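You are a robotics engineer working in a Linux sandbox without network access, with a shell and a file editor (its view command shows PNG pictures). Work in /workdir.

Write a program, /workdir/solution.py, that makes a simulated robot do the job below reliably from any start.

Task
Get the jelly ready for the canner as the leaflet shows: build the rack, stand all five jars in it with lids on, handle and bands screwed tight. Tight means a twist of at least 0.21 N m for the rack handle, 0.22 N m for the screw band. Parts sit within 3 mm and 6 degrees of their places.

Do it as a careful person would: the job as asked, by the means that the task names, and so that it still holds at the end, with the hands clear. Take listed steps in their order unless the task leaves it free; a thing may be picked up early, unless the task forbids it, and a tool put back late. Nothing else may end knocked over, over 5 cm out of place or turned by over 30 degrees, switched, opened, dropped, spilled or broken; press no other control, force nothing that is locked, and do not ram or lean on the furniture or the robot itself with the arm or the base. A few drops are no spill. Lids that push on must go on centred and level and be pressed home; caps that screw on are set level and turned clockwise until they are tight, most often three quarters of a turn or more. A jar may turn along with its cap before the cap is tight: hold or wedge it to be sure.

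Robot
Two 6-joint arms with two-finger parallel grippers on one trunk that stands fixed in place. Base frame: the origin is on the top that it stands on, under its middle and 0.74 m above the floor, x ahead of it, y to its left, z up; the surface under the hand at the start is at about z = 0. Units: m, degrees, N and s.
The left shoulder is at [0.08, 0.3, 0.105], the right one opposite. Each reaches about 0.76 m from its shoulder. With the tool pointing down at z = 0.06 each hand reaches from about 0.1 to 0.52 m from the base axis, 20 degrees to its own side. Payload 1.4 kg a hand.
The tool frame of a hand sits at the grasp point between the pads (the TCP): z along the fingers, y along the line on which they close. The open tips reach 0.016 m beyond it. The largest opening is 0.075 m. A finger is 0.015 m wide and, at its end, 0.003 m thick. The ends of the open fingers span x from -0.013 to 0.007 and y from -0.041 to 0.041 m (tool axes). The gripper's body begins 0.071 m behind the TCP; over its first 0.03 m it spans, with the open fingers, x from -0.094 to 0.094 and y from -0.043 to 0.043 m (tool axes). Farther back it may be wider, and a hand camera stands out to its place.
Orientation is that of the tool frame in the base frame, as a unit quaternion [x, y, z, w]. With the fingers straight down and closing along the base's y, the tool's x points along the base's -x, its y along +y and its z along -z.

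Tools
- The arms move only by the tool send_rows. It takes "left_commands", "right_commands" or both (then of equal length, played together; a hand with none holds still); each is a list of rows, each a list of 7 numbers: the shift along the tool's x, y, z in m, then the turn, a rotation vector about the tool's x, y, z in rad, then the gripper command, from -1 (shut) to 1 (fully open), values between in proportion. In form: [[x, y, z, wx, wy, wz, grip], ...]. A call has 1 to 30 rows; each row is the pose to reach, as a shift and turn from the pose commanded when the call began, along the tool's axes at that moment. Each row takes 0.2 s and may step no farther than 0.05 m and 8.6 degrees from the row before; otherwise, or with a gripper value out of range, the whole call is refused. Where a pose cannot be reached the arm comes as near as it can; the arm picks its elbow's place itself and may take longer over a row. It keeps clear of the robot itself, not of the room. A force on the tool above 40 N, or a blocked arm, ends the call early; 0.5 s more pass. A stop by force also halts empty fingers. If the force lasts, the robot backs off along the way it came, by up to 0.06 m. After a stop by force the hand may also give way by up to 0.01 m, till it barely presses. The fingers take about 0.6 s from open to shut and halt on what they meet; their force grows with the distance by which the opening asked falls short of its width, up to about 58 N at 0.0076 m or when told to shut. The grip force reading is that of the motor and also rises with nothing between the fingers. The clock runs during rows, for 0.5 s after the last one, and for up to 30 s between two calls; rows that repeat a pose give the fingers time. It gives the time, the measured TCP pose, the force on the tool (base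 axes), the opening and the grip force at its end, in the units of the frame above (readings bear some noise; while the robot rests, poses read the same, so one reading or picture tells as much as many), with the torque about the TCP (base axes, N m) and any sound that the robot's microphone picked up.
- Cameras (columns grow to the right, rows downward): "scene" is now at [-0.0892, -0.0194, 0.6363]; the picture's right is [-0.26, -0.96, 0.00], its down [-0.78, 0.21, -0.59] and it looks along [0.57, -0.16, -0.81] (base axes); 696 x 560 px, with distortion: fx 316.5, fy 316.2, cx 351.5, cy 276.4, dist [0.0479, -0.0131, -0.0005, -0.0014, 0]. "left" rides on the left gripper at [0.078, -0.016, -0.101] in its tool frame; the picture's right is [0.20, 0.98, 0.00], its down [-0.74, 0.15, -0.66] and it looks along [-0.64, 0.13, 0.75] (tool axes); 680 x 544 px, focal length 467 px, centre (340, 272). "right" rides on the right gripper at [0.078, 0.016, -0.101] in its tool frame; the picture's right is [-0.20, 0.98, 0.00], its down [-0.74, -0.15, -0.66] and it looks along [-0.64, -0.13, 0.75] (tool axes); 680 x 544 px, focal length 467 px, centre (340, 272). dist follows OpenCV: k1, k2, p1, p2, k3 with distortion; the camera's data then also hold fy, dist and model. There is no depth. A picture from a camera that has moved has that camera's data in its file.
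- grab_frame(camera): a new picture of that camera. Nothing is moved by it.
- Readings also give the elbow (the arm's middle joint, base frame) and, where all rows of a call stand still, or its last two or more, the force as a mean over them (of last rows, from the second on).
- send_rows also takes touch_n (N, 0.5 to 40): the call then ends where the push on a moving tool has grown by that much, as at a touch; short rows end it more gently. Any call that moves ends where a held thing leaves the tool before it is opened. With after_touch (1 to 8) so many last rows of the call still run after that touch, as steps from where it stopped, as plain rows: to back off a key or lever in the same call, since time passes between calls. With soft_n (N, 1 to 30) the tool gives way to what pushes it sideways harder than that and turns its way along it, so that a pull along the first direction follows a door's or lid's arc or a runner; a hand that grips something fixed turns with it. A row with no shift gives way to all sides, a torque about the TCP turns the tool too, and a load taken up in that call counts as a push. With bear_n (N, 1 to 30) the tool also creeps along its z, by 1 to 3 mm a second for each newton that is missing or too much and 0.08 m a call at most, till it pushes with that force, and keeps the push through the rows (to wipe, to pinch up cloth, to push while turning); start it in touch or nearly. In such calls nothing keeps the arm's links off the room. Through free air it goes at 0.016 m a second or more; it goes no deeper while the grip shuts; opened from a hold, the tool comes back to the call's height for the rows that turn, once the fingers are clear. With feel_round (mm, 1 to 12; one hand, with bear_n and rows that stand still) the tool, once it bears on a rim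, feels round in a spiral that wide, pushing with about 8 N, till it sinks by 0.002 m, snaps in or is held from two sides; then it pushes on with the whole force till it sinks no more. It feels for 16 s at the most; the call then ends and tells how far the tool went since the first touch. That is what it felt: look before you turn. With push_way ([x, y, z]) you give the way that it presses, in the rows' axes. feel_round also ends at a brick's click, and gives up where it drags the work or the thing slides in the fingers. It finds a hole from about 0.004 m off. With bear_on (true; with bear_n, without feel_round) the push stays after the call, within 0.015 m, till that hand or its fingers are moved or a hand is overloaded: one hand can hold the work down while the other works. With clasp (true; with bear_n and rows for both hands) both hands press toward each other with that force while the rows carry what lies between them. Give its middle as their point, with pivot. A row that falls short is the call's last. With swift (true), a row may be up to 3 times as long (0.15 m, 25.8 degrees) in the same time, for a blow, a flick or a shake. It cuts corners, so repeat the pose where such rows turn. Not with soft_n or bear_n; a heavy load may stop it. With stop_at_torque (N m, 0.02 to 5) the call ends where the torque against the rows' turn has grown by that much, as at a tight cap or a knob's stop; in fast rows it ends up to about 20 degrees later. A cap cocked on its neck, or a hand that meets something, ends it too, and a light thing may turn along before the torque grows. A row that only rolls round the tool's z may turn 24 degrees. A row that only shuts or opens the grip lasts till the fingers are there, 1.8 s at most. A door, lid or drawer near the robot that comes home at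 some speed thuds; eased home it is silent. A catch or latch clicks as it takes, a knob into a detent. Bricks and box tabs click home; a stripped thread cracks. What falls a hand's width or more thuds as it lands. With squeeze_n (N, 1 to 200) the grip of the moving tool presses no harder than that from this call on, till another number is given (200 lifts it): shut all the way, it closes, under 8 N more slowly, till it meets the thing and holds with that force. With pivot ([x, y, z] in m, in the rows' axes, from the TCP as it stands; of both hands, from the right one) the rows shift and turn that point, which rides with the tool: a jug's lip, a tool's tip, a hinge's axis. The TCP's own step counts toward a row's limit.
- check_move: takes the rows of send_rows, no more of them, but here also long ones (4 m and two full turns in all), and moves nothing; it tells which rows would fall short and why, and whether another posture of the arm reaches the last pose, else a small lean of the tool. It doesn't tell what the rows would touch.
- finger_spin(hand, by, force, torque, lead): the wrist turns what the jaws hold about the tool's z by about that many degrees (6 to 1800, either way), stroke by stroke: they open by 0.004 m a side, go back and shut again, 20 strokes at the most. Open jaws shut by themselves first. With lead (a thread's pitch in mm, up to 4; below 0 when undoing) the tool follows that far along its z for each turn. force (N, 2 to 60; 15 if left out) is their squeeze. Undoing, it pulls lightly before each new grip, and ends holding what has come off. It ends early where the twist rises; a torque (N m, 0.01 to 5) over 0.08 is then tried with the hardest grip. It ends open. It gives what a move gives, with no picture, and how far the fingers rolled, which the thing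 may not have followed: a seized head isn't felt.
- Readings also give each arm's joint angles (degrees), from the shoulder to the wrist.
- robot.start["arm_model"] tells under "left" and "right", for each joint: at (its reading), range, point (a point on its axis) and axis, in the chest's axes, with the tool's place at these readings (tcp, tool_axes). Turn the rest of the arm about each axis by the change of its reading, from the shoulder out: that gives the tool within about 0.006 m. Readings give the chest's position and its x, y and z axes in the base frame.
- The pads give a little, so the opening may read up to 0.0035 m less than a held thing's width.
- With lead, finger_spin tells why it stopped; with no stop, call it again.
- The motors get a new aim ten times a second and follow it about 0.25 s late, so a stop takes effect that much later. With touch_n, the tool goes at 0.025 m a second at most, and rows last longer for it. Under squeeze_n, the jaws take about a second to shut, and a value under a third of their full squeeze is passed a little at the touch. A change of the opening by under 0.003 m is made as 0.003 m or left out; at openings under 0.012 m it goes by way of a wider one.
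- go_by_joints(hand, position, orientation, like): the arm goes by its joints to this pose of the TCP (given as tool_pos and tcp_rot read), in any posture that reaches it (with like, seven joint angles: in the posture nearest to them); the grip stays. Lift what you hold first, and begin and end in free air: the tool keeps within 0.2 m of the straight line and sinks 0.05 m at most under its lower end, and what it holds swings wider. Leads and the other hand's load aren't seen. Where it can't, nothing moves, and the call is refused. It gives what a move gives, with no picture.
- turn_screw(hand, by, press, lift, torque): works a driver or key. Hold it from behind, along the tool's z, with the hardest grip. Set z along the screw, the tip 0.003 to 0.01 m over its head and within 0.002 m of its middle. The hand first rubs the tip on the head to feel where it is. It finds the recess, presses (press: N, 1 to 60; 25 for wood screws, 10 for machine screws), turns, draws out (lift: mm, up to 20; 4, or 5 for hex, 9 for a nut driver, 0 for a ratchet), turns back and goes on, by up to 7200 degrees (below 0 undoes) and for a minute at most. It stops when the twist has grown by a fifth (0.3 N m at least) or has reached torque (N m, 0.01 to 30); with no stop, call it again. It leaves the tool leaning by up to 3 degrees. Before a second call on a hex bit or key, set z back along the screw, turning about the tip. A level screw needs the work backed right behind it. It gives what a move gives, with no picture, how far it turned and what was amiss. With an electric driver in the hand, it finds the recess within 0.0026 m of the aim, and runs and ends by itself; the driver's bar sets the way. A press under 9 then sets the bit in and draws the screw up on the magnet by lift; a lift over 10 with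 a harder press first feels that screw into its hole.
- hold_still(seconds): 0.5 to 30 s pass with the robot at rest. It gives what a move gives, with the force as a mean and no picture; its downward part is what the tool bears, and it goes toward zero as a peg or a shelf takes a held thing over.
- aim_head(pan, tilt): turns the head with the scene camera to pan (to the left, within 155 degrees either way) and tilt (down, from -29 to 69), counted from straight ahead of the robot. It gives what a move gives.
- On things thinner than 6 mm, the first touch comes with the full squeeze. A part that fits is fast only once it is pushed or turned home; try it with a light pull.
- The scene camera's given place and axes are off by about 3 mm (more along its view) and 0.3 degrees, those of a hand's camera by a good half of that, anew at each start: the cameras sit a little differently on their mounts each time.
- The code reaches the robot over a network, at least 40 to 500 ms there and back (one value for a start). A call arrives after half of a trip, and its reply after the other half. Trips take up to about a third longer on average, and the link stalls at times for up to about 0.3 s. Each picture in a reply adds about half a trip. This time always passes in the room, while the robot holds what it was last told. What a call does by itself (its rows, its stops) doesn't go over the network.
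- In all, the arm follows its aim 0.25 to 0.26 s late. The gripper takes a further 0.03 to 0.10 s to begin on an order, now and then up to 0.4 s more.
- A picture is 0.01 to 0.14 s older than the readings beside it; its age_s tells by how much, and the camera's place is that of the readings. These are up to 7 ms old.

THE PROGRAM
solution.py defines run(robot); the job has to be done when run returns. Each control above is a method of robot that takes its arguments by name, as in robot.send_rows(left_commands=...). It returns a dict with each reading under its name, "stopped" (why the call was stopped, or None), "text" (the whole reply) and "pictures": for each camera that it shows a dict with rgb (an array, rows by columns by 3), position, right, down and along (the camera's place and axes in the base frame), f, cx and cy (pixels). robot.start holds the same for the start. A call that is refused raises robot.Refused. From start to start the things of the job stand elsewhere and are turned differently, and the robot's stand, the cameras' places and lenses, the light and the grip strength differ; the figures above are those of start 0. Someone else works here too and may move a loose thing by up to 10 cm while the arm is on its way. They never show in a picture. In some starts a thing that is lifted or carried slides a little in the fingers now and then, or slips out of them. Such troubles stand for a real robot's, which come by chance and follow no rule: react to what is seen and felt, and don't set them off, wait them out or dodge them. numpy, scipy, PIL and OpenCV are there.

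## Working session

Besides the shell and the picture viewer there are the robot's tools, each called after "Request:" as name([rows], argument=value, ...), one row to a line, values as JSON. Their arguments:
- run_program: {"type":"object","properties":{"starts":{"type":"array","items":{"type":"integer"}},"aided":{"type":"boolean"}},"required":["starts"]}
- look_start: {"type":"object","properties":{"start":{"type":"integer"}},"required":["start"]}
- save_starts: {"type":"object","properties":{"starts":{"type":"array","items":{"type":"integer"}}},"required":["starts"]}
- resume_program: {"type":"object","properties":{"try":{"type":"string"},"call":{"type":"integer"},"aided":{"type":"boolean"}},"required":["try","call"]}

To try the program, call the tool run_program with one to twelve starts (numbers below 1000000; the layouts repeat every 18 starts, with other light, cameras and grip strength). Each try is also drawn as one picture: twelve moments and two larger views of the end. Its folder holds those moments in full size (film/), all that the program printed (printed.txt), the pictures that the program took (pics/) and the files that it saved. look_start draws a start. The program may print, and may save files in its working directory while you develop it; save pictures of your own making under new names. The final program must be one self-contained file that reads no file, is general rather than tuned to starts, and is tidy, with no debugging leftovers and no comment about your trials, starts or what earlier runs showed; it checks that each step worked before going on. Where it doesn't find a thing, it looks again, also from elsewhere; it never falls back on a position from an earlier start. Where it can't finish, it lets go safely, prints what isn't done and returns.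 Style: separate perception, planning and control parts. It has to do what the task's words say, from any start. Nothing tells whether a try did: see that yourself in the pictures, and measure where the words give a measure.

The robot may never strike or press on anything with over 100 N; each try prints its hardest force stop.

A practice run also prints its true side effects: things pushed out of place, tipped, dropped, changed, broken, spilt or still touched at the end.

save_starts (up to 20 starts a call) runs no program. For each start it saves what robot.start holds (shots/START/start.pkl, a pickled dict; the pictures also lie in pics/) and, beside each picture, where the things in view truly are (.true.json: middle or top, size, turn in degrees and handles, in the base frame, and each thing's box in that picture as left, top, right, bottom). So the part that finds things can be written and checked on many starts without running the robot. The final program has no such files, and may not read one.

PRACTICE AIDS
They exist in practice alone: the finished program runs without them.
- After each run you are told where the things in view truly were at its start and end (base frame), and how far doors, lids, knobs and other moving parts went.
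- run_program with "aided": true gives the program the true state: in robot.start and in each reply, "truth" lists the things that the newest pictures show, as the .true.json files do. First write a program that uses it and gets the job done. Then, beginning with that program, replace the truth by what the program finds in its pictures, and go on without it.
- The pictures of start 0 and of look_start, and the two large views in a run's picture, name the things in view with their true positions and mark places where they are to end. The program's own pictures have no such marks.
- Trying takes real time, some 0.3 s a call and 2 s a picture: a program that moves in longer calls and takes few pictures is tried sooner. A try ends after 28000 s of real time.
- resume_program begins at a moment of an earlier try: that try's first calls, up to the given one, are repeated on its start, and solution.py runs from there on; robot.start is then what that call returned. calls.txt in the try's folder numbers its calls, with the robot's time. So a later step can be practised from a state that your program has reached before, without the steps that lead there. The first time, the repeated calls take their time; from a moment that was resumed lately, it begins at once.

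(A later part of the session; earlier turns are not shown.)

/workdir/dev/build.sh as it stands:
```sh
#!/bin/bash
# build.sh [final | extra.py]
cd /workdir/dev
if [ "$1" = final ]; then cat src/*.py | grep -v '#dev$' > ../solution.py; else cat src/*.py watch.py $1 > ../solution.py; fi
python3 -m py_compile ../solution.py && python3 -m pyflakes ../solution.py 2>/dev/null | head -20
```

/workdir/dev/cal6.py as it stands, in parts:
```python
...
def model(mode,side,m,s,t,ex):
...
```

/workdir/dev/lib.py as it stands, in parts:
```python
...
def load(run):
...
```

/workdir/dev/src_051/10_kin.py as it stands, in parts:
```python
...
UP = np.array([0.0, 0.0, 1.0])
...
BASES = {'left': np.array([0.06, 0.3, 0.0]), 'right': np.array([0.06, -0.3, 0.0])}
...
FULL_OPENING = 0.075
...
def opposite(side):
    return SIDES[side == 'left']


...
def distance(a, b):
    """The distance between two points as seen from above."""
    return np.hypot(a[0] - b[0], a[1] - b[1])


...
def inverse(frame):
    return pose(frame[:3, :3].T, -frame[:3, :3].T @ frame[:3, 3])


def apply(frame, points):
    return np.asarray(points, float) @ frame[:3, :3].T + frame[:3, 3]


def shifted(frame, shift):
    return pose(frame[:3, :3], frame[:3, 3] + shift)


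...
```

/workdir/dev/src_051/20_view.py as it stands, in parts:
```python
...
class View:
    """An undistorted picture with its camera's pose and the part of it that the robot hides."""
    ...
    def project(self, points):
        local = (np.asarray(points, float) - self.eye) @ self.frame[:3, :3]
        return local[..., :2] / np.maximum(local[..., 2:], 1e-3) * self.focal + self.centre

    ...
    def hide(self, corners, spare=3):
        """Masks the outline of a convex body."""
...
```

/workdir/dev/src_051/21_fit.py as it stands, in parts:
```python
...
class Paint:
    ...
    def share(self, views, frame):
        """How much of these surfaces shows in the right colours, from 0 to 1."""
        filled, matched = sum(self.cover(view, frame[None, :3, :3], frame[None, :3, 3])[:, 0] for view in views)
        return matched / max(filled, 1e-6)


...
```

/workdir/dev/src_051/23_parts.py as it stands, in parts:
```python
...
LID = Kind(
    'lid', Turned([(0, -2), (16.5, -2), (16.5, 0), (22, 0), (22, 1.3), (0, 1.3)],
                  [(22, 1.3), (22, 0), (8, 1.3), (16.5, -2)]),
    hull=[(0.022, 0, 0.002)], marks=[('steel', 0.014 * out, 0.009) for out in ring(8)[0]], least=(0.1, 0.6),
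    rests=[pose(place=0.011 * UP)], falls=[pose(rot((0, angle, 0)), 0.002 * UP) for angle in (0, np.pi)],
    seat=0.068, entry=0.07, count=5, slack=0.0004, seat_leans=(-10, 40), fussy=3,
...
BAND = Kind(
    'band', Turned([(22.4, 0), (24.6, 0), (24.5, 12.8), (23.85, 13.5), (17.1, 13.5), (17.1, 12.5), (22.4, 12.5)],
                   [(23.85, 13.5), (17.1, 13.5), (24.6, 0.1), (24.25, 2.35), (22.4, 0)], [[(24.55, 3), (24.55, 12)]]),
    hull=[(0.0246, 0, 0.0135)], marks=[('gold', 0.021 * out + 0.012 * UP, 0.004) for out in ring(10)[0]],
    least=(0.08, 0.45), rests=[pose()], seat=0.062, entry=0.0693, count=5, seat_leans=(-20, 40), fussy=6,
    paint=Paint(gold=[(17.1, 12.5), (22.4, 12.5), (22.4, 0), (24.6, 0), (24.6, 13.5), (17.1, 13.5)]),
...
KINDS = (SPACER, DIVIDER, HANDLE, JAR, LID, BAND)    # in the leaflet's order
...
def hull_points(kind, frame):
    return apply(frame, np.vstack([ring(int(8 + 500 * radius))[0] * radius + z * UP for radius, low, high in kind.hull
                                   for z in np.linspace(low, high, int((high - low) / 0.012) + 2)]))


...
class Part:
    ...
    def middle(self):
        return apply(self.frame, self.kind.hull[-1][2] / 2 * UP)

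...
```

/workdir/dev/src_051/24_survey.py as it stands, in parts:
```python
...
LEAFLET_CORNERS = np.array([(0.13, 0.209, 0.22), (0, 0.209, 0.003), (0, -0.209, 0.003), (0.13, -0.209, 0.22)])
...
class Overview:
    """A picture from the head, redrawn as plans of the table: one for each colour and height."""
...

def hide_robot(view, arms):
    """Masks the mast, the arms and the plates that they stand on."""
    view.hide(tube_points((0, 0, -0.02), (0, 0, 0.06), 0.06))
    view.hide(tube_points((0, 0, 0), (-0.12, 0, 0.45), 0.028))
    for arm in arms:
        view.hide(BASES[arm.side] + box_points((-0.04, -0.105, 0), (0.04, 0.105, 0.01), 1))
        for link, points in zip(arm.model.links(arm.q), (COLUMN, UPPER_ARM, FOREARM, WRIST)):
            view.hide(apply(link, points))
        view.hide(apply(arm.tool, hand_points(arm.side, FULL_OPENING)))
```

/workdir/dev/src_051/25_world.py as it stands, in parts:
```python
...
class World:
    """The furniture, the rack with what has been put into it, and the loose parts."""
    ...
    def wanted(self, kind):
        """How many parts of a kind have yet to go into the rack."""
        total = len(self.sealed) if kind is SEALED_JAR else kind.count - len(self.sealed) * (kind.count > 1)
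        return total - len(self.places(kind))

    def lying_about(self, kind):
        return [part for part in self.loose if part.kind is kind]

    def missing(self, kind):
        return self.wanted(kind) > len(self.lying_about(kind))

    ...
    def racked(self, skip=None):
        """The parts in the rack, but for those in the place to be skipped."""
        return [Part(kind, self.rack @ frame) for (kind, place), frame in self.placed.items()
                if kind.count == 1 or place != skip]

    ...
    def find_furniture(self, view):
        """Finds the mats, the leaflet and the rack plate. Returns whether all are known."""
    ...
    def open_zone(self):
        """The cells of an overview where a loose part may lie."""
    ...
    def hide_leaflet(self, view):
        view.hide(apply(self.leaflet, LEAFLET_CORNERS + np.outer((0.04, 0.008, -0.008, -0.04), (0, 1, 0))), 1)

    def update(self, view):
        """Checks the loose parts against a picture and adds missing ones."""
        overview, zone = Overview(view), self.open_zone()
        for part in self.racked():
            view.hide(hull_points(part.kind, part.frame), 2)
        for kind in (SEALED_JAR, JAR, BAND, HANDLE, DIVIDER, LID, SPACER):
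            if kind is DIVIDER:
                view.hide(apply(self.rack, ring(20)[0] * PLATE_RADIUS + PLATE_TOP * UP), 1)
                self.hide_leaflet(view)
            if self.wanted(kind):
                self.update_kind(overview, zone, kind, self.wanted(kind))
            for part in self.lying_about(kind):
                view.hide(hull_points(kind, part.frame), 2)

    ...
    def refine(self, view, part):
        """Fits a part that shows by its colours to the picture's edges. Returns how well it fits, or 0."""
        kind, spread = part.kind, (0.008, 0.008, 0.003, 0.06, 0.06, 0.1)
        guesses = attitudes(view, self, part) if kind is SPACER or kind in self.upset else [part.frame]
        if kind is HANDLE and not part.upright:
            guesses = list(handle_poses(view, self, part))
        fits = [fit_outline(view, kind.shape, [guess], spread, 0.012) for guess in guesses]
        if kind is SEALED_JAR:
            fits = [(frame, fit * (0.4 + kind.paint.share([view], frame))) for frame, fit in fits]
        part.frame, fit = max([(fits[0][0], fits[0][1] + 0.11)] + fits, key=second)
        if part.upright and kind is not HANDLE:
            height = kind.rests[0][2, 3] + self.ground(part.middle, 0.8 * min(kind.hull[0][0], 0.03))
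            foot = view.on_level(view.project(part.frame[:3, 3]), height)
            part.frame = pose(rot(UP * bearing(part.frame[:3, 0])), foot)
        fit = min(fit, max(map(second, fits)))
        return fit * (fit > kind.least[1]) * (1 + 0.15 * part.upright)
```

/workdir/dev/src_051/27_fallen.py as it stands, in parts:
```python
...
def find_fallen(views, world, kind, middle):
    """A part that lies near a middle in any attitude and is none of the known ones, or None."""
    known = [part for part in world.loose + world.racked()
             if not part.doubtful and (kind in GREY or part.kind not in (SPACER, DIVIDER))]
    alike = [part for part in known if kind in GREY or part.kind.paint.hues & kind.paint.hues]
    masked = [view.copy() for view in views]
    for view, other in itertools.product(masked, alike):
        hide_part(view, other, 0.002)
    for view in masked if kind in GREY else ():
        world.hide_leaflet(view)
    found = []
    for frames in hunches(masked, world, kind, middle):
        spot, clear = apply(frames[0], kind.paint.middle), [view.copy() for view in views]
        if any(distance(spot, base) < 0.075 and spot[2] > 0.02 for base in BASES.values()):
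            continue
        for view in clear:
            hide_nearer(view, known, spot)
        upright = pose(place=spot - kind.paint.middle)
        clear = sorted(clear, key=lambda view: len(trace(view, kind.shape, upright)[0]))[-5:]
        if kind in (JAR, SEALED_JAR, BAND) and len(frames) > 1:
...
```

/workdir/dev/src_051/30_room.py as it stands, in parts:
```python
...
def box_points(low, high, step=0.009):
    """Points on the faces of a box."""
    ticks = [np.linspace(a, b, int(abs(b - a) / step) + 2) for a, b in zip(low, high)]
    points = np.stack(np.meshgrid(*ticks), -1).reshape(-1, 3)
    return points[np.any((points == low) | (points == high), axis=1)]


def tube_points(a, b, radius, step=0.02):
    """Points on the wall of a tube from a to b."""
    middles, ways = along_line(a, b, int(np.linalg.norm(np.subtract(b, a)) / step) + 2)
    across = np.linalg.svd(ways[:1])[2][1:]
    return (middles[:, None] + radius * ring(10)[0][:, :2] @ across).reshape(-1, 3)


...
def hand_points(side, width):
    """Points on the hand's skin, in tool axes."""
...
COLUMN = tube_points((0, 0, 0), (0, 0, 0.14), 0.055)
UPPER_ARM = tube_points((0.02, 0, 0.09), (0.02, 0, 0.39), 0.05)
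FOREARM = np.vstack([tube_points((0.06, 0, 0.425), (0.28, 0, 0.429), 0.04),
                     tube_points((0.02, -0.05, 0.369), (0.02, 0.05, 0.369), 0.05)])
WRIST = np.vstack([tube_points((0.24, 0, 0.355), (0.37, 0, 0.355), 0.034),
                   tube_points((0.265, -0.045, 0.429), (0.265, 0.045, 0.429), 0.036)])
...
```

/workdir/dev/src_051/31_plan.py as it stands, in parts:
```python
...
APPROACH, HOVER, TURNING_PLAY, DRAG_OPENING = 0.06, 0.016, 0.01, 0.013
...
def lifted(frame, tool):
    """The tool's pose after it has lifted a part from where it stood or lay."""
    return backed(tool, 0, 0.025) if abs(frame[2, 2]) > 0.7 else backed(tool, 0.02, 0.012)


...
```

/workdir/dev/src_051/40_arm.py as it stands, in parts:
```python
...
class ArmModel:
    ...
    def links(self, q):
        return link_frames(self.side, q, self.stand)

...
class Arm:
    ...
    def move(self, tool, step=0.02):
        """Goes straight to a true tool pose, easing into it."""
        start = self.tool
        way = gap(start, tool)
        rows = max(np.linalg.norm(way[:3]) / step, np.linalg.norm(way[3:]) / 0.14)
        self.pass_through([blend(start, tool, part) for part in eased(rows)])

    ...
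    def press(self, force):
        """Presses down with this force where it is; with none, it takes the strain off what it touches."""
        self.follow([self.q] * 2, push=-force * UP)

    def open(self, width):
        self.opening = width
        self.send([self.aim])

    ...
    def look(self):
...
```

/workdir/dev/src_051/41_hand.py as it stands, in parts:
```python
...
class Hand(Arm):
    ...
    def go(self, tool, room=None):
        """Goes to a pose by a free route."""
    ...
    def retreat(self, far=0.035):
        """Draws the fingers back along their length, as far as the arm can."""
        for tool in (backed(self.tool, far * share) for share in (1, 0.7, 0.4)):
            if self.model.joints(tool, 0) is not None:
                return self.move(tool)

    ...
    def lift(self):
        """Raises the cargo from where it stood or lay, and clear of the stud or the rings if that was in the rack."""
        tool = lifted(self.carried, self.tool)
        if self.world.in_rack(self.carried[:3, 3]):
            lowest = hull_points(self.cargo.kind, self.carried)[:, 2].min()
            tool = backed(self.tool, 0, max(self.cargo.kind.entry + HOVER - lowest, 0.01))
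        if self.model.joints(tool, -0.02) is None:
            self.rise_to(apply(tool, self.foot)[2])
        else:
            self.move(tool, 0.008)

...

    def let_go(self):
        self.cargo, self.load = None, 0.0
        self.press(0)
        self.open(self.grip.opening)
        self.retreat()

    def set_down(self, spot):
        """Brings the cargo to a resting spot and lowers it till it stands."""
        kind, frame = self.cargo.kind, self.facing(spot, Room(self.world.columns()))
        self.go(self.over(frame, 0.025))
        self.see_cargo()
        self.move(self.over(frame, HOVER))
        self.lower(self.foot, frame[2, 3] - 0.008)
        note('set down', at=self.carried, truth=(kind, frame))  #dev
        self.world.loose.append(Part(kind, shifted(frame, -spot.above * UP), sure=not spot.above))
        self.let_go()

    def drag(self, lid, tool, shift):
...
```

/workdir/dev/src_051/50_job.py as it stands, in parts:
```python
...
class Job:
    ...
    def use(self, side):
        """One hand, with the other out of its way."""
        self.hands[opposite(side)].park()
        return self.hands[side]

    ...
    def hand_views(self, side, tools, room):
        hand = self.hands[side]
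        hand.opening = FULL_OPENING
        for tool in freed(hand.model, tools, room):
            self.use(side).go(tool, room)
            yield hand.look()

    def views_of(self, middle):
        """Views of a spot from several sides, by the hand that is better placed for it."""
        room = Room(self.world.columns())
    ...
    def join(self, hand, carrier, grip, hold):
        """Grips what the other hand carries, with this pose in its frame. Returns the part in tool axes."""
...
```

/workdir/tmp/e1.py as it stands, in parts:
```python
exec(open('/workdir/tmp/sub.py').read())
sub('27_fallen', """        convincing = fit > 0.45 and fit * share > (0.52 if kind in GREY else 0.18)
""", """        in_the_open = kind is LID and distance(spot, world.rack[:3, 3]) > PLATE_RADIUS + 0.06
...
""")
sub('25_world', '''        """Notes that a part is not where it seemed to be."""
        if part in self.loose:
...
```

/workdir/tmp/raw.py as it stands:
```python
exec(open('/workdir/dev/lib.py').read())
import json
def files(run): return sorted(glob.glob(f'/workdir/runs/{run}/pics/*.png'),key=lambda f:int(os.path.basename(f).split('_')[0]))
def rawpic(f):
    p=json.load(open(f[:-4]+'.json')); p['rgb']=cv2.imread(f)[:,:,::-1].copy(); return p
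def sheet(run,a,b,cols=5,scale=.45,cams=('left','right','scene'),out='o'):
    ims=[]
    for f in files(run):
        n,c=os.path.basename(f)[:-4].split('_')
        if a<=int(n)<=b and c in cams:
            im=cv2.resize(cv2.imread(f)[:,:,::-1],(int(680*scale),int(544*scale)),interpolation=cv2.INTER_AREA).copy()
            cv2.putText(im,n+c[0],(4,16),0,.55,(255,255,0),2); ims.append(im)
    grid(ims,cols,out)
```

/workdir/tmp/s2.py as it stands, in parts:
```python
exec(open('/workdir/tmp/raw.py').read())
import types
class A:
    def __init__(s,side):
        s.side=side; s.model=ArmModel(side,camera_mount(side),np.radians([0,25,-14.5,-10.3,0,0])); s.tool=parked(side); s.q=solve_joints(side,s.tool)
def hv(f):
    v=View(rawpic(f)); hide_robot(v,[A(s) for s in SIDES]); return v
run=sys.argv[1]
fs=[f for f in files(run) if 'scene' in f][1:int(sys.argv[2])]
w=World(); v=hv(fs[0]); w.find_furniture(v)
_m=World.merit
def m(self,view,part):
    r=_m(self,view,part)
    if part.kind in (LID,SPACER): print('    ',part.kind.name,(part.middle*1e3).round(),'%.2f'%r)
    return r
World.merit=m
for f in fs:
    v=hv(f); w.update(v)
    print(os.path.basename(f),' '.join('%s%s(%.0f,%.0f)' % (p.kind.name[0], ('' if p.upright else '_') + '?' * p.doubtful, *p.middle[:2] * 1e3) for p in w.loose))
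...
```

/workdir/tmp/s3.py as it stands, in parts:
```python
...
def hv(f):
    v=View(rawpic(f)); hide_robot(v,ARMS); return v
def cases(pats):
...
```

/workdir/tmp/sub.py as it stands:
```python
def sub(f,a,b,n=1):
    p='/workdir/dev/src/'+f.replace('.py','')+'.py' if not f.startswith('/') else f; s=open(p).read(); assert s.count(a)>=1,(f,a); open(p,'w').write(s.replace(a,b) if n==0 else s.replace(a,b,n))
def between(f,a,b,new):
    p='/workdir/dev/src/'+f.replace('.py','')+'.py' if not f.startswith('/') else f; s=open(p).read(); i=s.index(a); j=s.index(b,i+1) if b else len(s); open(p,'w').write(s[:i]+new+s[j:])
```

View /workdir/tmp/o.png

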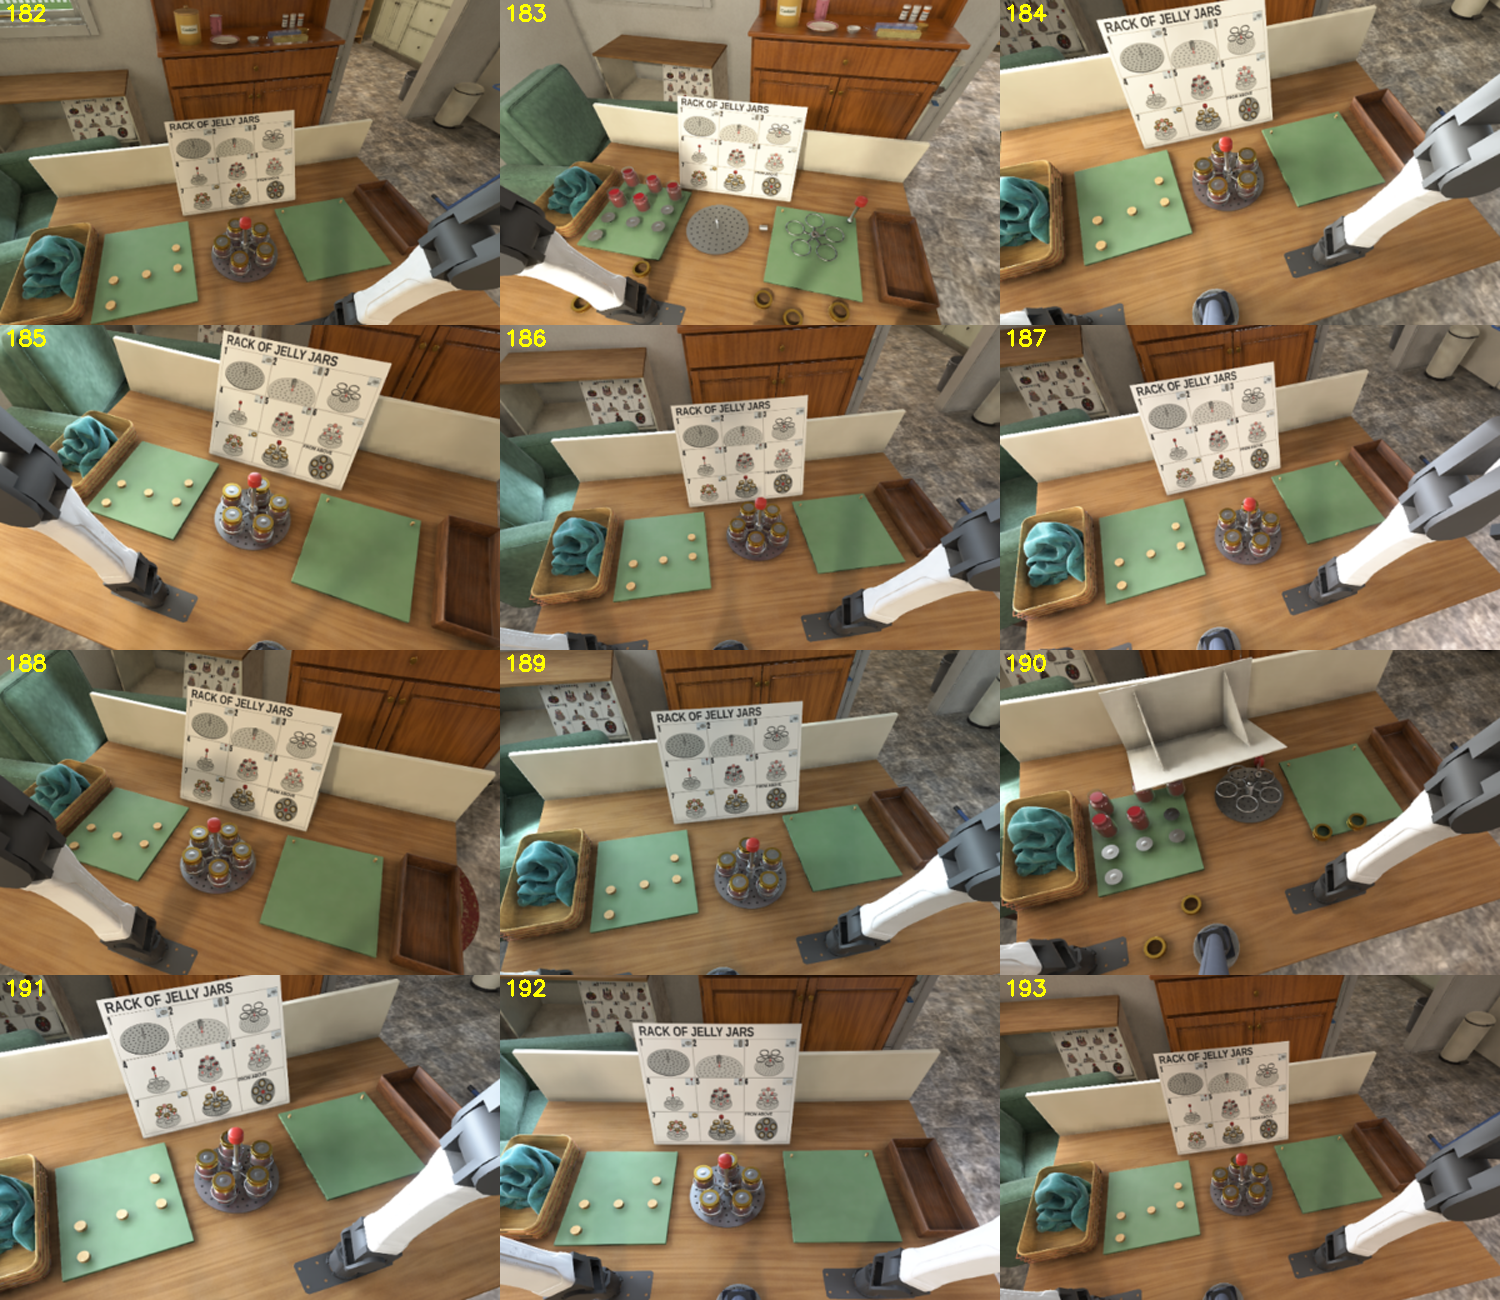

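```bash
cd /workdir; cat > tmp/e2.py <<'EOF'
exec(open('/workdir/tmp/sub.py').read())
sub('25_world', """        fit = min(fit, max(map(second, fits)))
        return fit""", """        fit = min(fit, max(map(second, fits)))
        if kind is LID and kind.paint.share([view], part.frame) < 0.7:
            return 0
        return fit""")
sub('25_world', '''    def update(self, view):
''', '''    def out_from_leaflet(self, points):
        """The sideways shift that gets points from under the leaflet's edge."""
        x, y, _ = apply(inverse(self.leaflet), points).T
        under = (LEAFLET_CORNERS[0, 1] + 0.015 - np.abs(y[x > 0.02])).max(initial=0)
        return min(under, 0.05) * np.sign(y.mean()) * self.leaflet[:3, 1]

    def update(self, view):
''')
between('24_survey', 'def hide_robot', None, '''def hide_robot(view, arms):
    """Masks the mast, the feet of both arms, and these arms as a whole."""
    view.hide(tube_points((0, 0, -0.02), (0, 0, 0.06), 0.06))
    view.hide(tube_points((0, 0, 0), (-0.12, 0, 0.45), 0.028))
    for base in BASES.values():
        view.hide(base + box_points((-0.04, -0.105, 0), (0.04, 0.105, 0.01), 1))
        view.hide(base + COLUMN)
    for arm in arms:
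        for link, points in zip(arm.model.links(arm.q)[1:], (UPPER_ARM, FOREARM, WRIST)):
            view.hide(apply(link, points))
        view.hide(apply(arm.tool, hand_points(arm.side, FULL_OPENING)))


''')
sub('50_job', """            self.use(side).go(tool, room)
            yield hand.look()
""", """            self.use(side).go(tool, room)
            view = hand.look()
            hide_robot(view, [self.hands[opposite(side)]])
            yield view
""")
sub('41_hand', """    def let_go(self):
        self.cargo, self.load = None, 0.0
        self.press(0)
        self.open(self.grip.opening)
        self.retreat()
""", """    def let_go(self, far=0.035):
        self.cargo, self.load = None, 0.0
        self.press(0)
        self.open(self.grip.opening)
        self.retreat(far)
""")
sub('41_hand', """sure=not spot.above))
        self.let_go()
""", """sure=not spot.above))
        self.let_go(APPROACH)
""")
sub('41_hand', '''        tool = lifted(self.carried, self.tool)
        if self.world.in_rack''', '''        if (aside := self.world.out_from_leaflet(hull_points(self.cargo.kind, self.carried))).any():
            self.move(shifted(self.tool, aside + 0.004 * UP), 0.008)
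        tool = lifted(self.carried, self.tool)
        if self.world.in_rack''')
EOF
python3 tmp/e2.py; dev/build.sh; sed -n 1,200p dev/src/10_kin.py | grep -n "def link_frames" -A22; python3 - <<'EOF'
import pickle,numpy as np
rows=pickle.load(open('/workdir/tmp/lidrows_044.pkl','rb'))+pickle.load(open('/workdir/tmp/lidrows_048.pkl','rb'))
for r in rows:
    if r[1]=='none' and r[4]>0.7 and r[3]>0.5: print(r[0],np.round(r[2:5],2),(r[6]*1e3).round())
EOF
python3 tmp/s2.py 051_start183 6 | grep png
```

```text
89:def link_frames(side, q, stand=np.eye(4)):
90-    frame, frames = stand @ pose(place=BASES[side]), []
91-    for axis, point, angle in zip(JOINT_AXES, JOINT_POINTS, q):
92-        turn = rot(axis * angle)
93-        frame = frame @ pose(turn, point - turn @ point)
94-        frames.append(frame)
95-    return frames
96-
97-
98-def forward(side, q, stand=np.eye(4)):
99-    return link_frames(side, q, stand)[-1] @ pose(TOOL_DOWN, HOME_TCP)
100-
101-
102-def joint_lines(frames):
103-    axes = np.array([f[:3, :3] @ axis for f, axis in zip(frames, JOINT_AXES)])
104-    points = np.array([apply(f, point) for f, point in zip(frames, JOINT_POINTS)])
105-    return axes, points
106-
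107-
108-def jacobian(side, q):
109-    frames = link_frames(side, q)
110-    axes, points = joint_lines(frames)
111-    return np.vstack([np.cross(axes, apply(frames[-1], HOME_TCP) - points).T, axes.T])
045_start113 [0.28 0.57 0.73] [462. 160.  12.]
046_start130 [0.29 0.6  0.7 ] [556. 132.  12.]
046_start131 [0.34 0.51 0.98] [563. 604.  12.]
046_start134 [0.36 0.58 0.97] [513. 690.  20.]
046_start134 [0.32 0.59 0.93] [525. 607.  12.]
047_start130 [0.29 0.6  0.7 ] [556. 132.  12.]
047_start134 [0.36 0.59 0.97] [513. 690.  20.]
047_start134 [0.32 0.6  0.93] [525. 607.  12.]
047_start145 [0.33 0.5  0.94] [566. 618.  12.]
048_start149 [0.33 0.6  0.98] [567. 605.  12.]
048_start152 [0.29 0.55 0.88] [522. 709.  20.]
049_start160 [0.35 0.54 0.96] [520. 596.  20.]
049_start160 [0.3  0.52 0.97] [443. 601.  20.]
049_start167 [0.31 0.58 0.89] [562. 592.  12.]
050_start170 [0.27 0.58 0.97] [458. 729.  12.]
050_start178 [0.35 0.58 0.93] [528. 597.  20.]
007_scene.png j(398,556) j(397,468) j(506,564) j(473,380) j(492,466) b(121,-78) b(156,5) b(166,-196) b(172,368) h(487,-234) d(395,-121) l(324,469) l(400,379) l(325,380) s_(399,41)
049_scene.png j(398,556) j(397,468) j(506,564) j(473,380) j(492,466) b(121,-78) b(156,5) b(166,-196) b(172,368) h(487,-234) d(395,-121) l(324,469) l(400,379) l(325,380) s_(399,41)
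059_scene.png j(398,556) j(397,468) j(506,564) j(473,380) j(492,466) b(121,-78) b(156,5) b(166,-196) b(172,368) h(487,-234) d(395,-121) l(324,469) l(400,379) l(325,380) s_(399,41)
061_scene.png j(398,556) j(397,468) j(506,564) j(473,380) j(492,466) b(121,-78) b(156,5) b(166,-196) b(172,368) h(487,-234) d(395,-121) l(324,469) l(400,379) l(325,380) l(248,556) l(323,556) s_(399,41)
063_scene.png j(398,556) j(397,468) j(506,564) j(473,380) j(492,466) b(121,-78) b(156,5) b(166,-196) b(172,368) h(487,-234) d(395,-121) l(324,469) l(400,379) l(325,380) l(248,556) l(323,556) s_(399,41)
```

```bash
cd /workdir; cat > tmp/e3.py <<'EOF'
exec(open('/workdir/tmp/sub.py').read())
between('24_survey', 'def hide_robot', None, '''def hide_stands(view):
    """Masks the mast and the feet of the arms, which are as grey as some of the parts."""
    view.hide(tube_points((0, 0, -0.02), (0, 0, 0.06), 0.06))
    view.hide(tube_points((0, 0, 0), (-0.12, 0, 0.45), 0.028))
    for base in BASES.values():
        view.hide(base + box_points((-0.04, -0.105, 0), (0.04, 0.105, 0.01), 1))
        view.hide(base + COLUMN)


def hide_robot(view, arms):
    hide_stands(view)
    for arm in arms:
        for link, points in zip(arm.model.links(arm.q)[1:], (UPPER_ARM, FOREARM, WRIST)):
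            view.hide(apply(link, points))
        view.hide(apply(arm.tool, hand_points(arm.side, FULL_OPENING)))


''')
sub('50_job', """            view = hand.look()
            hide_robot(view, [self.hands[opposite(side)]])
            yield view
""", """            yield hand.look()
""")
sub('25_world', """        overview, zone = Overview(view), self.open_zone()
        for part in self.racked():
""", """        overview, zone = Overview(view), self.open_zone()
        hide_stands(view)
        for part in self.racked():
""")
sub('27_fallen', """        world.hide_leaflet(view)
    found = []""", """        world.hide_leaflet(view)
        hide_stands(view)
    found = []""")
EOF
python3 tmp/e3.py; dev/build.sh; cat > tmp/s4.py <<'EOF'
exec(open('/workdir/tmp/s3.py').read().split("if __name__")[0])
for r,f,T in cases(sys.argv[1:]):
    w=World(); v=hv(f)
    if not w.find_furniture(v): print(r,'no furniture'); continue
    w.update(v); bad=[]
    if T:
        for p in w.loose:
            name={'jar':'jelly'}.get(p.kind.name,p.kind.name)
            ts=[t for t in T if name in t['name']]
            if ts and min(distance(t['centre'],p.middle) for t in ts)>0.025 and not (p.kind is BAND and len(ts)<5): bad.append((p.kind.name,(p.middle[:2]*1e3).round().tolist()))
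    miss={k.name:w.wanted(k)-len(w.lying_about(k)) for k in KINDS if w.missing(k)}
    # leaflet and mats at the end
    fs=[g for g in files(r) if 'scene' in g]; w2=World(); mv=''
    for g in fs[::-1][:1]:
        w2.find_furniture(View(rawpic(g)))
        mv='leaflet none' if w2.leaflet is None else 'leaflet %.0f'%(1e3*distance(w2.leaflet[:3,3],w.leaflet[:3,3]))
        mv+=' mats '+' '.join('%.0f'%(1e3*min(distance(m[:3,3],k[:3,3]) for k in w.mats)) for m in w2.mats)
    print(r,'miss',miss,'bad',bad,mv)
EOF
(python3 tmp/s4.py 046 047 048 > tmp/a.txt & python3 tmp/s4.py 049 050 051 > tmp/b.txt; wait); cat tmp/a.txt tmp/b.txt | cut -c1-130
```

```text
046_start128 miss {'band': 1} bad [] leaflet none mats 2 0
046_start129 miss {'band': 2} bad [] leaflet 0 mats 0 0
046_start130 miss {'band': 1} bad [] leaflet 0 mats 0 2
046_start131 miss {'band': 1} bad [] leaflet 0 mats 
046_start132 miss {'band': 1} bad [] leaflet 0 mats 0 0
046_start133 miss {'band': 2} bad [] leaflet 3 mats 0 1
046_start134 miss {'lid': 1, 'band': 1} bad [] leaflet 0 mats 0 0
046_start135 miss {'band': 1} bad [] leaflet 1 mats 3 0
046_start136 miss {'band': 1} bad [] leaflet 0 mats 0 0
046_start137 miss {'band': 1} bad [] leaflet 51 mats 0 3
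046_start138 miss {} bad [] leaflet 0 mats 6 2
046_start139 miss {} bad [('jar', [494.0, 258.0])] leaflet none mats 8 7
047_start129 miss {'band': 2} bad [] leaflet none mats 1 2
047_start130 miss {'band': 1} bad [] leaflet 145 mats 0 3
047_start132 miss {'band': 1} bad [] leaflet none mats 0 1
047_start134 miss {'lid': 1, 'band': 1} bad [] leaflet 1 mats 3 0
047_start135 miss {'band': 1} bad [] leaflet none mats 3 498
047_start136 miss {'band': 1} bad [] leaflet 0 mats 25 0
047_start140 miss {} bad [] leaflet none mats 0 2
047_start141 miss {} bad [] leaflet 0 mats 1 0
047_start142 miss {'band': 1} bad [] leaflet 0 mats 0 5
047_start143 miss {} bad [] leaflet 84 mats 0 2
047_start144 miss {'band': 1} bad [] leaflet 22 mats 2 1
047_start145 miss {'lid': 1} bad [] leaflet 104 mats 1 1
048_start146 miss {} bad [] leaflet 2 mats 1 3
048_start147 miss {'band': 1} bad [] leaflet none mats 0 0
048_start148 miss {'band': 1} bad [] leaflet 0 mats 1 0
048_start149 miss {'band': 1} bad [] leaflet none mats 0 1
048_start150 miss {'band': 1} bad [] leaflet none mats 0 0
048_start151 miss {'band': 2} bad [] leaflet none mats 0 1
048_start152 miss {'jar': 1, 'lid': 1, 'band': 1} bad [('jar', [433.0, 702.0])] leaflet none mats 1 27
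048_start153 miss {'band': 1} bad [] leaflet 137 mats 4 1
048_start154 miss {'band': 1} bad [] leaflet none mats 2 3
048_start155 miss {'lid': 2, 'band': 1} bad [] leaflet none mats 0 4
048_start156 miss {} bad [('jar', [451.0, 424.0])] leaflet none mats 0 0
048_start157 miss {} bad [] leaflet 0 mats 1 4
049_start158 miss {} bad [] leaflet none mats 4 5
049_start159 miss {} bad [] leaflet 64 mats 
049_start160 miss {'band': 1} bad [] leaflet 0 mats 0 0
049_start161 miss {} bad [] leaflet 147 mats 3 0
049_start162 miss {'band': 1} bad [] leaflet 40 mats 0 5
049_start163 miss {'lid': 1} bad [] leaflet none mats 0 0
049_start164 miss {'band': 1} bad [] leaflet 104 mats 0 0
049_start165 miss {'band': 1} bad [] leaflet 0 mats 0 0
049_start166 miss {'band': 1} bad [] leaflet 3 mats 3 3
049_start167 miss {'band': 1} bad [] leaflet 0 mats 5 0
049_start168 miss {'lid': 1, 'band': 1} bad [] leaflet 0 mats 0 1
049_start169 miss {'band': 2} bad [] leaflet 0 mats 
050_start170 miss {'lid': 1, 'band': 1} bad [] leaflet none mats 0 5
050_start171 miss {'jar': 1, 'band': 1} bad [] leaflet 0 mats 1 3
050_start172 miss {'band': 1} bad [] leaflet 49 mats 0 0
050_start173 miss {'band': 1} bad [] leaflet none mats 0 1
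050_start174 miss {} bad [] leaflet 0 mats 2 0
050_start175 miss {} bad [] leaflet 0 mats 1 493
050_start176 miss {} bad [('handle', [547.0, -583.0])] leaflet 5 mats 1 12
050_start177 miss {} bad [] leaflet 0 mats 0 0
050_start178 miss {'band': 1} bad [] leaflet 1 mats 1 0
050_start179 miss {} bad [] leaflet 140 mats 2 0
050_start180 miss {'band': 1} bad [] leaflet 17 mats 5 1
050_start181 miss {} bad [] leaflet none mats 
051_start182 miss {'band': 1} bad [] leaflet none mats 0 494
051_start183 miss {'lid': 2, 'band': 1} bad [] leaflet 0 mats 0 0
051_start184 miss {'band': 1} bad [] leaflet 0 mats 0 579
051_start185 miss {'band': 1} bad [] leaflet 1 mats 
051_start186 miss {'band': 1} bad [] leaflet none mats 1 1
051_start187 miss {'band': 2} bad [] leaflet none mats 0 1
051_start188 miss {'lid': 1, 'band': 1} bad [] leaflet none mats 0 40
051_start189 miss {'band': 1} bad [] leaflet none mats 0 1
051_start190 miss {'band': 1} bad [] leaflet none mats 2 0
051_start191 miss {'band': 1} bad [] leaflet none mats 0 0
051_start192 miss {} bad [] leaflet 0 mats 4 0
051_start193 miss {} bad [] leaflet none mats 0 1
```

```bash
cd /workdir; cat > tmp/s5.py <<'EOF'
exec(open('/workdir/tmp/s3.py').read().split("if __name__")[0])
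out=[]
for r,f,T in cases(sys.argv[1:]):
    w=World(); v=hv(f)
    if not w.find_furniture(v): continue
    last=cv2.imread(sorted(glob.glob(f'/workdir/runs/{r}/film/*.png'))[-1])[:,:,::-1]
    s=400/560; a=cv2.resize(v.rgb,None,fx=s,fy=s,interpolation=cv2.INTER_AREA); res=[]
    for y in (0.13,-0.13):
        c=(v.project(apply(w.leaflet,np.array([0.05,y,0.085])))*s).round().astype(int); h=14
        t=a[max(c[1]-h,0):c[1]+h,c[0]-h:c[0]+h]; m=cv2.matchTemplate(np.ascontiguousarray(last),t,cv2.TM_CCOEFF_NORMED); _,sc,_,loc=cv2.minMaxLoc(m)
        d=np.array(loc)+(h,min(h,c[1]))-(c-v.centre*s+(319.5,199.5)); res.append((np.linalg.norm(d)/s/v.focal*850,sc))
    out.append('%s %s'%(r[:3]+':'+r[9:],' '.join('%.0f(%.2f)'%x for x in res)))
print(' | '.join(out))
EOF
(python3 tmp/s5.py 047 048 > tmp/a.txt & python3 tmp/s5.py 049 050 051 > tmp/b.txt; wait); cat tmp/a.txt tmp/b.txt
```

```text
047:129 14(0.99) 14(0.99) | 047:130 14(0.94) 18(0.97) | 047:132 15(0.95) 15(0.98) | 047:134 1038(0.50) 359(0.60) | 047:135 16(0.97) 18(0.99) | 047:136 15(0.96) 17(0.97) | 047:140 14(0.96) 277(0.66) | 047:141 17(0.96) 17(0.97) | 047:142 14(0.97) 14(0.97) | 047:143 15(0.97) 17(0.99) | 047:144 15(0.98) 15(0.97) | 047:145 15(0.96) 15(0.96) | 048:146 246(0.87) 387(0.74) | 048:147 14(0.97) 14(0.96) | 048:148 14(0.96) 15(0.98) | 048:149 14(0.99) 14(0.99) | 048:150 13(0.97) 13(0.99) | 048:151 13(0.98) 15(0.99) | 048:152 12(0.95) 14(0.97) | 048:153 13(0.96) 13(0.98) | 048:154 14(0.97) 16(0.98) | 048:155 16(0.98) 18(0.97) | 048:156 14(0.96) 15(0.97) | 048:157 15(0.94) 15(0.98)
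049:158 12(0.93) 12(0.96) | 049:159 13(0.96) 13(0.96) | 049:160 18(0.97) 18(0.96) | 049:161 10(0.94) 12(0.99) | 049:162 17(0.95) 19(0.96) | 049:163 12(0.97) 12(0.97) | 049:164 17(0.97) 19(0.97) | 049:165 14(0.97) 14(0.98) | 049:166 960(0.52) 249(0.60) | 049:167 14(0.99) 14(0.99) | 049:168 15(0.95) 17(0.96) | 049:169 13(0.96) 13(0.99) | 050:170 15(0.96) 17(0.98) | 050:171 19(0.96) 19(0.97) | 050:172 18(0.97) 18(0.99) | 050:173 12(0.96) 14(0.98) | 050:174 15(0.95) 13(0.98) | 050:175 13(0.99) 13(0.99) | 050:176 17(0.93) 19(0.96) | 050:177 17(0.97) 17(0.98) | 050:178 15(0.99) 15(0.97) | 050:179 16(0.97) 18(0.98) | 050:180 14(0.99) 16(0.97) | 050:181 15(0.95) 17(0.96) | 051:182 14(0.99) 14(0.99) | 051:183 12(0.97) 15(0.97) | 051:184 15(0.96) 17(0.97) | 051:185 15(0.98) 15(0.96) | 051:186 15(0.96) 15(0.96) | 051:187 16(0.96) 18(0.99) | 051:188 15(0.98) 12(0.96) | 051:189 17(0.94) 17(0.97) | 051:190 1154(0.52) 166(0.62) | 051:191 12(0.97) 14(0.99) | 051:192 15(0.96) 13(0.96) | 051:193 15(0.94) 19(0.97)
```

```bash
cd /workdir; ls; ls dev; cat dev/build.sh; diff -r dev/src dev/src_051 | head -150
```

```text
__pycache__
dev
pics
runs
shots
solution.py
start0
tmp
a2.py
a3.py
a4.py
ana.py
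build.sh
cal1.py
cal2.py
cal3.py
cal4.py
cal5.py
cal6.py
cal7.py
cal8.py
common.py
crop.py
dry.py
e1.py
e2.py
e3.py
e4.py
e5.py
e6.py
exp_base.py
final_051.py
fing.py
fitkin.py
geo.py
inject.py
kin.py
lib.py
lint.py
mkresume.py
mock.py
mont.py
n.sh
nr.py
scenes.py
spy.py
src
src_037
src_039
src_040
src_041
src_044
src_045
src_046
src_047
src_048
src_049
src_050
src_051
st.py
sv1.py
sv2.py
t1.py
t10.py
t10_.py
t11.py
t11_.py
t12.py
t12_.py
t13.py
t13_.py
t14.py
t14_.py
t15.py
t15_.py
t16.py
t16_.py
t2.py
t2_.py
t3.py
t3_.py
t4.py
t4_.py
t5.py
t5_.py
t6.py
t6_.py
t7.py
t7_.py
t8.py
t8_.py
t9.py
t9_.py
tb.py
tc.py
watch.py
x1.py
x2.py
#!/bin/bash
# build.sh [final | extra.py]
cd /workdir/dev
if [ "$1" = final ]; then cat src/*.py | grep -v '#dev$' > ../solution.py; else cat src/*.py watch.py $1 > ../solution.py; fi
python3 -m py_compile ../solution.py && python3 -m pyflakes ../solution.py 2>/dev/null | head -20
diff -r dev/src/24_survey.py dev/src_051/24_survey.py
83,84c83,84
< def hide_stands(view):
<     """Masks the mast and the feet of the arms, which are as grey as some of the parts."""
---
> def hide_robot(view, arms):
>     """Masks the mast, the arms and the plates that they stand on."""
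87,93d86
<     for base in BASES.values():
<         view.hide(base + box_points((-0.04, -0.105, 0), (0.04, 0.105, 0.01), 1))
<         view.hide(base + COLUMN)
< 
< 
< def hide_robot(view, arms):
<     hide_stands(view)
95c88,89
<         for link, points in zip(arm.model.links(arm.q)[1:], (UPPER_ARM, FOREARM, WRIST)):
---
>         view.hide(BASES[arm.side] + box_points((-0.04, -0.105, 0), (0.04, 0.105, 0.01), 1))
>         for link, points in zip(arm.model.links(arm.q), (COLUMN, UPPER_ARM, FOREARM, WRIST)):
diff -r dev/src/25_world.py dev/src_051/25_world.py
227,232d226
<     def out_from_leaflet(self, points):
<         """The sideways shift that gets points from under the leaflet's edge."""
<         x, y, _ = apply(inverse(self.leaflet), points).T
<         under = (LEAFLET_CORNERS[0, 1] + 0.015 - np.abs(y[x > 0.02])).max(initial=0)
<         return min(under, 0.05) * np.sign(y.mean()) * self.leaflet[:3, 1]
< 
236d229
<         hide_stands(view)
289,290d281
<         if kind is LID and kind.paint.share([view], part.frame) < 0.7:
<             return 0
diff -r dev/src/27_fallen.py dev/src_051/27_fallen.py
144d143
<         hide_stands(view)
diff -r dev/src/41_hand.py dev/src_051/41_hand.py
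129,130d128
<         if (aside := self.world.out_from_leaflet(hull_points(self.cargo.kind, self.carried))).any():
<             self.move(shifted(self.tool, aside + 0.004 * UP), 0.008)
169c167
<     def let_go(self, far=0.035):
---
>     def let_go(self):
173c171
<         self.retreat(far)
---
>         self.retreat()
184c182
<         self.let_go(APPROACH)
---
>         self.let_go()
```

```bash
cd /workdir; dev/build.sh; timeout 500 python3 dev/mock.py 0.04 0 2 2>&1 | tail -20
```

```text
Setback: the handle has slipped.
Setback: the lid has slipped.
Setback: the lid has slipped.
Setback: the sealed jar has slipped.
The rack is built and all five jars are sealed.
0  sp:r10>(1) di:r0>(1) ha:rs-60^(10) ha:r10>(0) <dropin handle> !!the handle has slipped @see_cargo<aim_at<offer<put_in!! exam6 ha:r15>(0)[r170] ja:l40>(2) ja:r30>(2) ja:r40>(2) ja:r40>(4) ja:l10^(3) ja:r0>(0) li:r0>(0) <dropin lid> !!the lid has slipped @see_cargo<aim_at<offer<put_in!! li:r10>(3) <dropin lid> !!the lid has slipped @see_cargo<aim_at<offer<put_in!! li:r0>(4) li:r-10>(3) li:r0>(4) li:r-10>(1) li:r-10>(2) ba:r0>(0)[r90]{r0} <drop sealed jar lie> !!the sealed jar has slipped @see_cargo<join<tighten_band<attempt!! exam7 se:ls-45^(7) se:r10>(1){r0} ba:r0>(0)[r90]{r-10} ba:r0>(1)[r60]{r-10} ba:r0>(1)[r90]{r-20} ba:r0>(1)[r60]{r-20} | sim 2085 cpu 72 routes 144 legs 209 worst 5 len 62.5 cpu 23
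The rack is built and all five jars are sealed.
2  sp:r0>(1) di:r0>(1) ha:r20>(0)[r150] ja:l-10>(1) ja:r40>(2) ja:l-20>(2) ja:l10^(3) ja:r0>(0) ja:l10^(3) ja:r0>(0) li:r10>(0) li:l-10>(1) li:r20>(2) li:r40>(6) li:l0^(3) li:r10>(0) ba:r0>(0)[r90]{r0} ba:r0>(1)[r90]{r-10} ba:r0>(1)[l80]{r-10} ba:r-10>(3)[r90]{r40} ba:r-20^(6) ba:r0>(1)[r80]{r10} | sim 1979 cpu 53 routes 118 legs 202 worst 5 len 61.2 cpu 26
```

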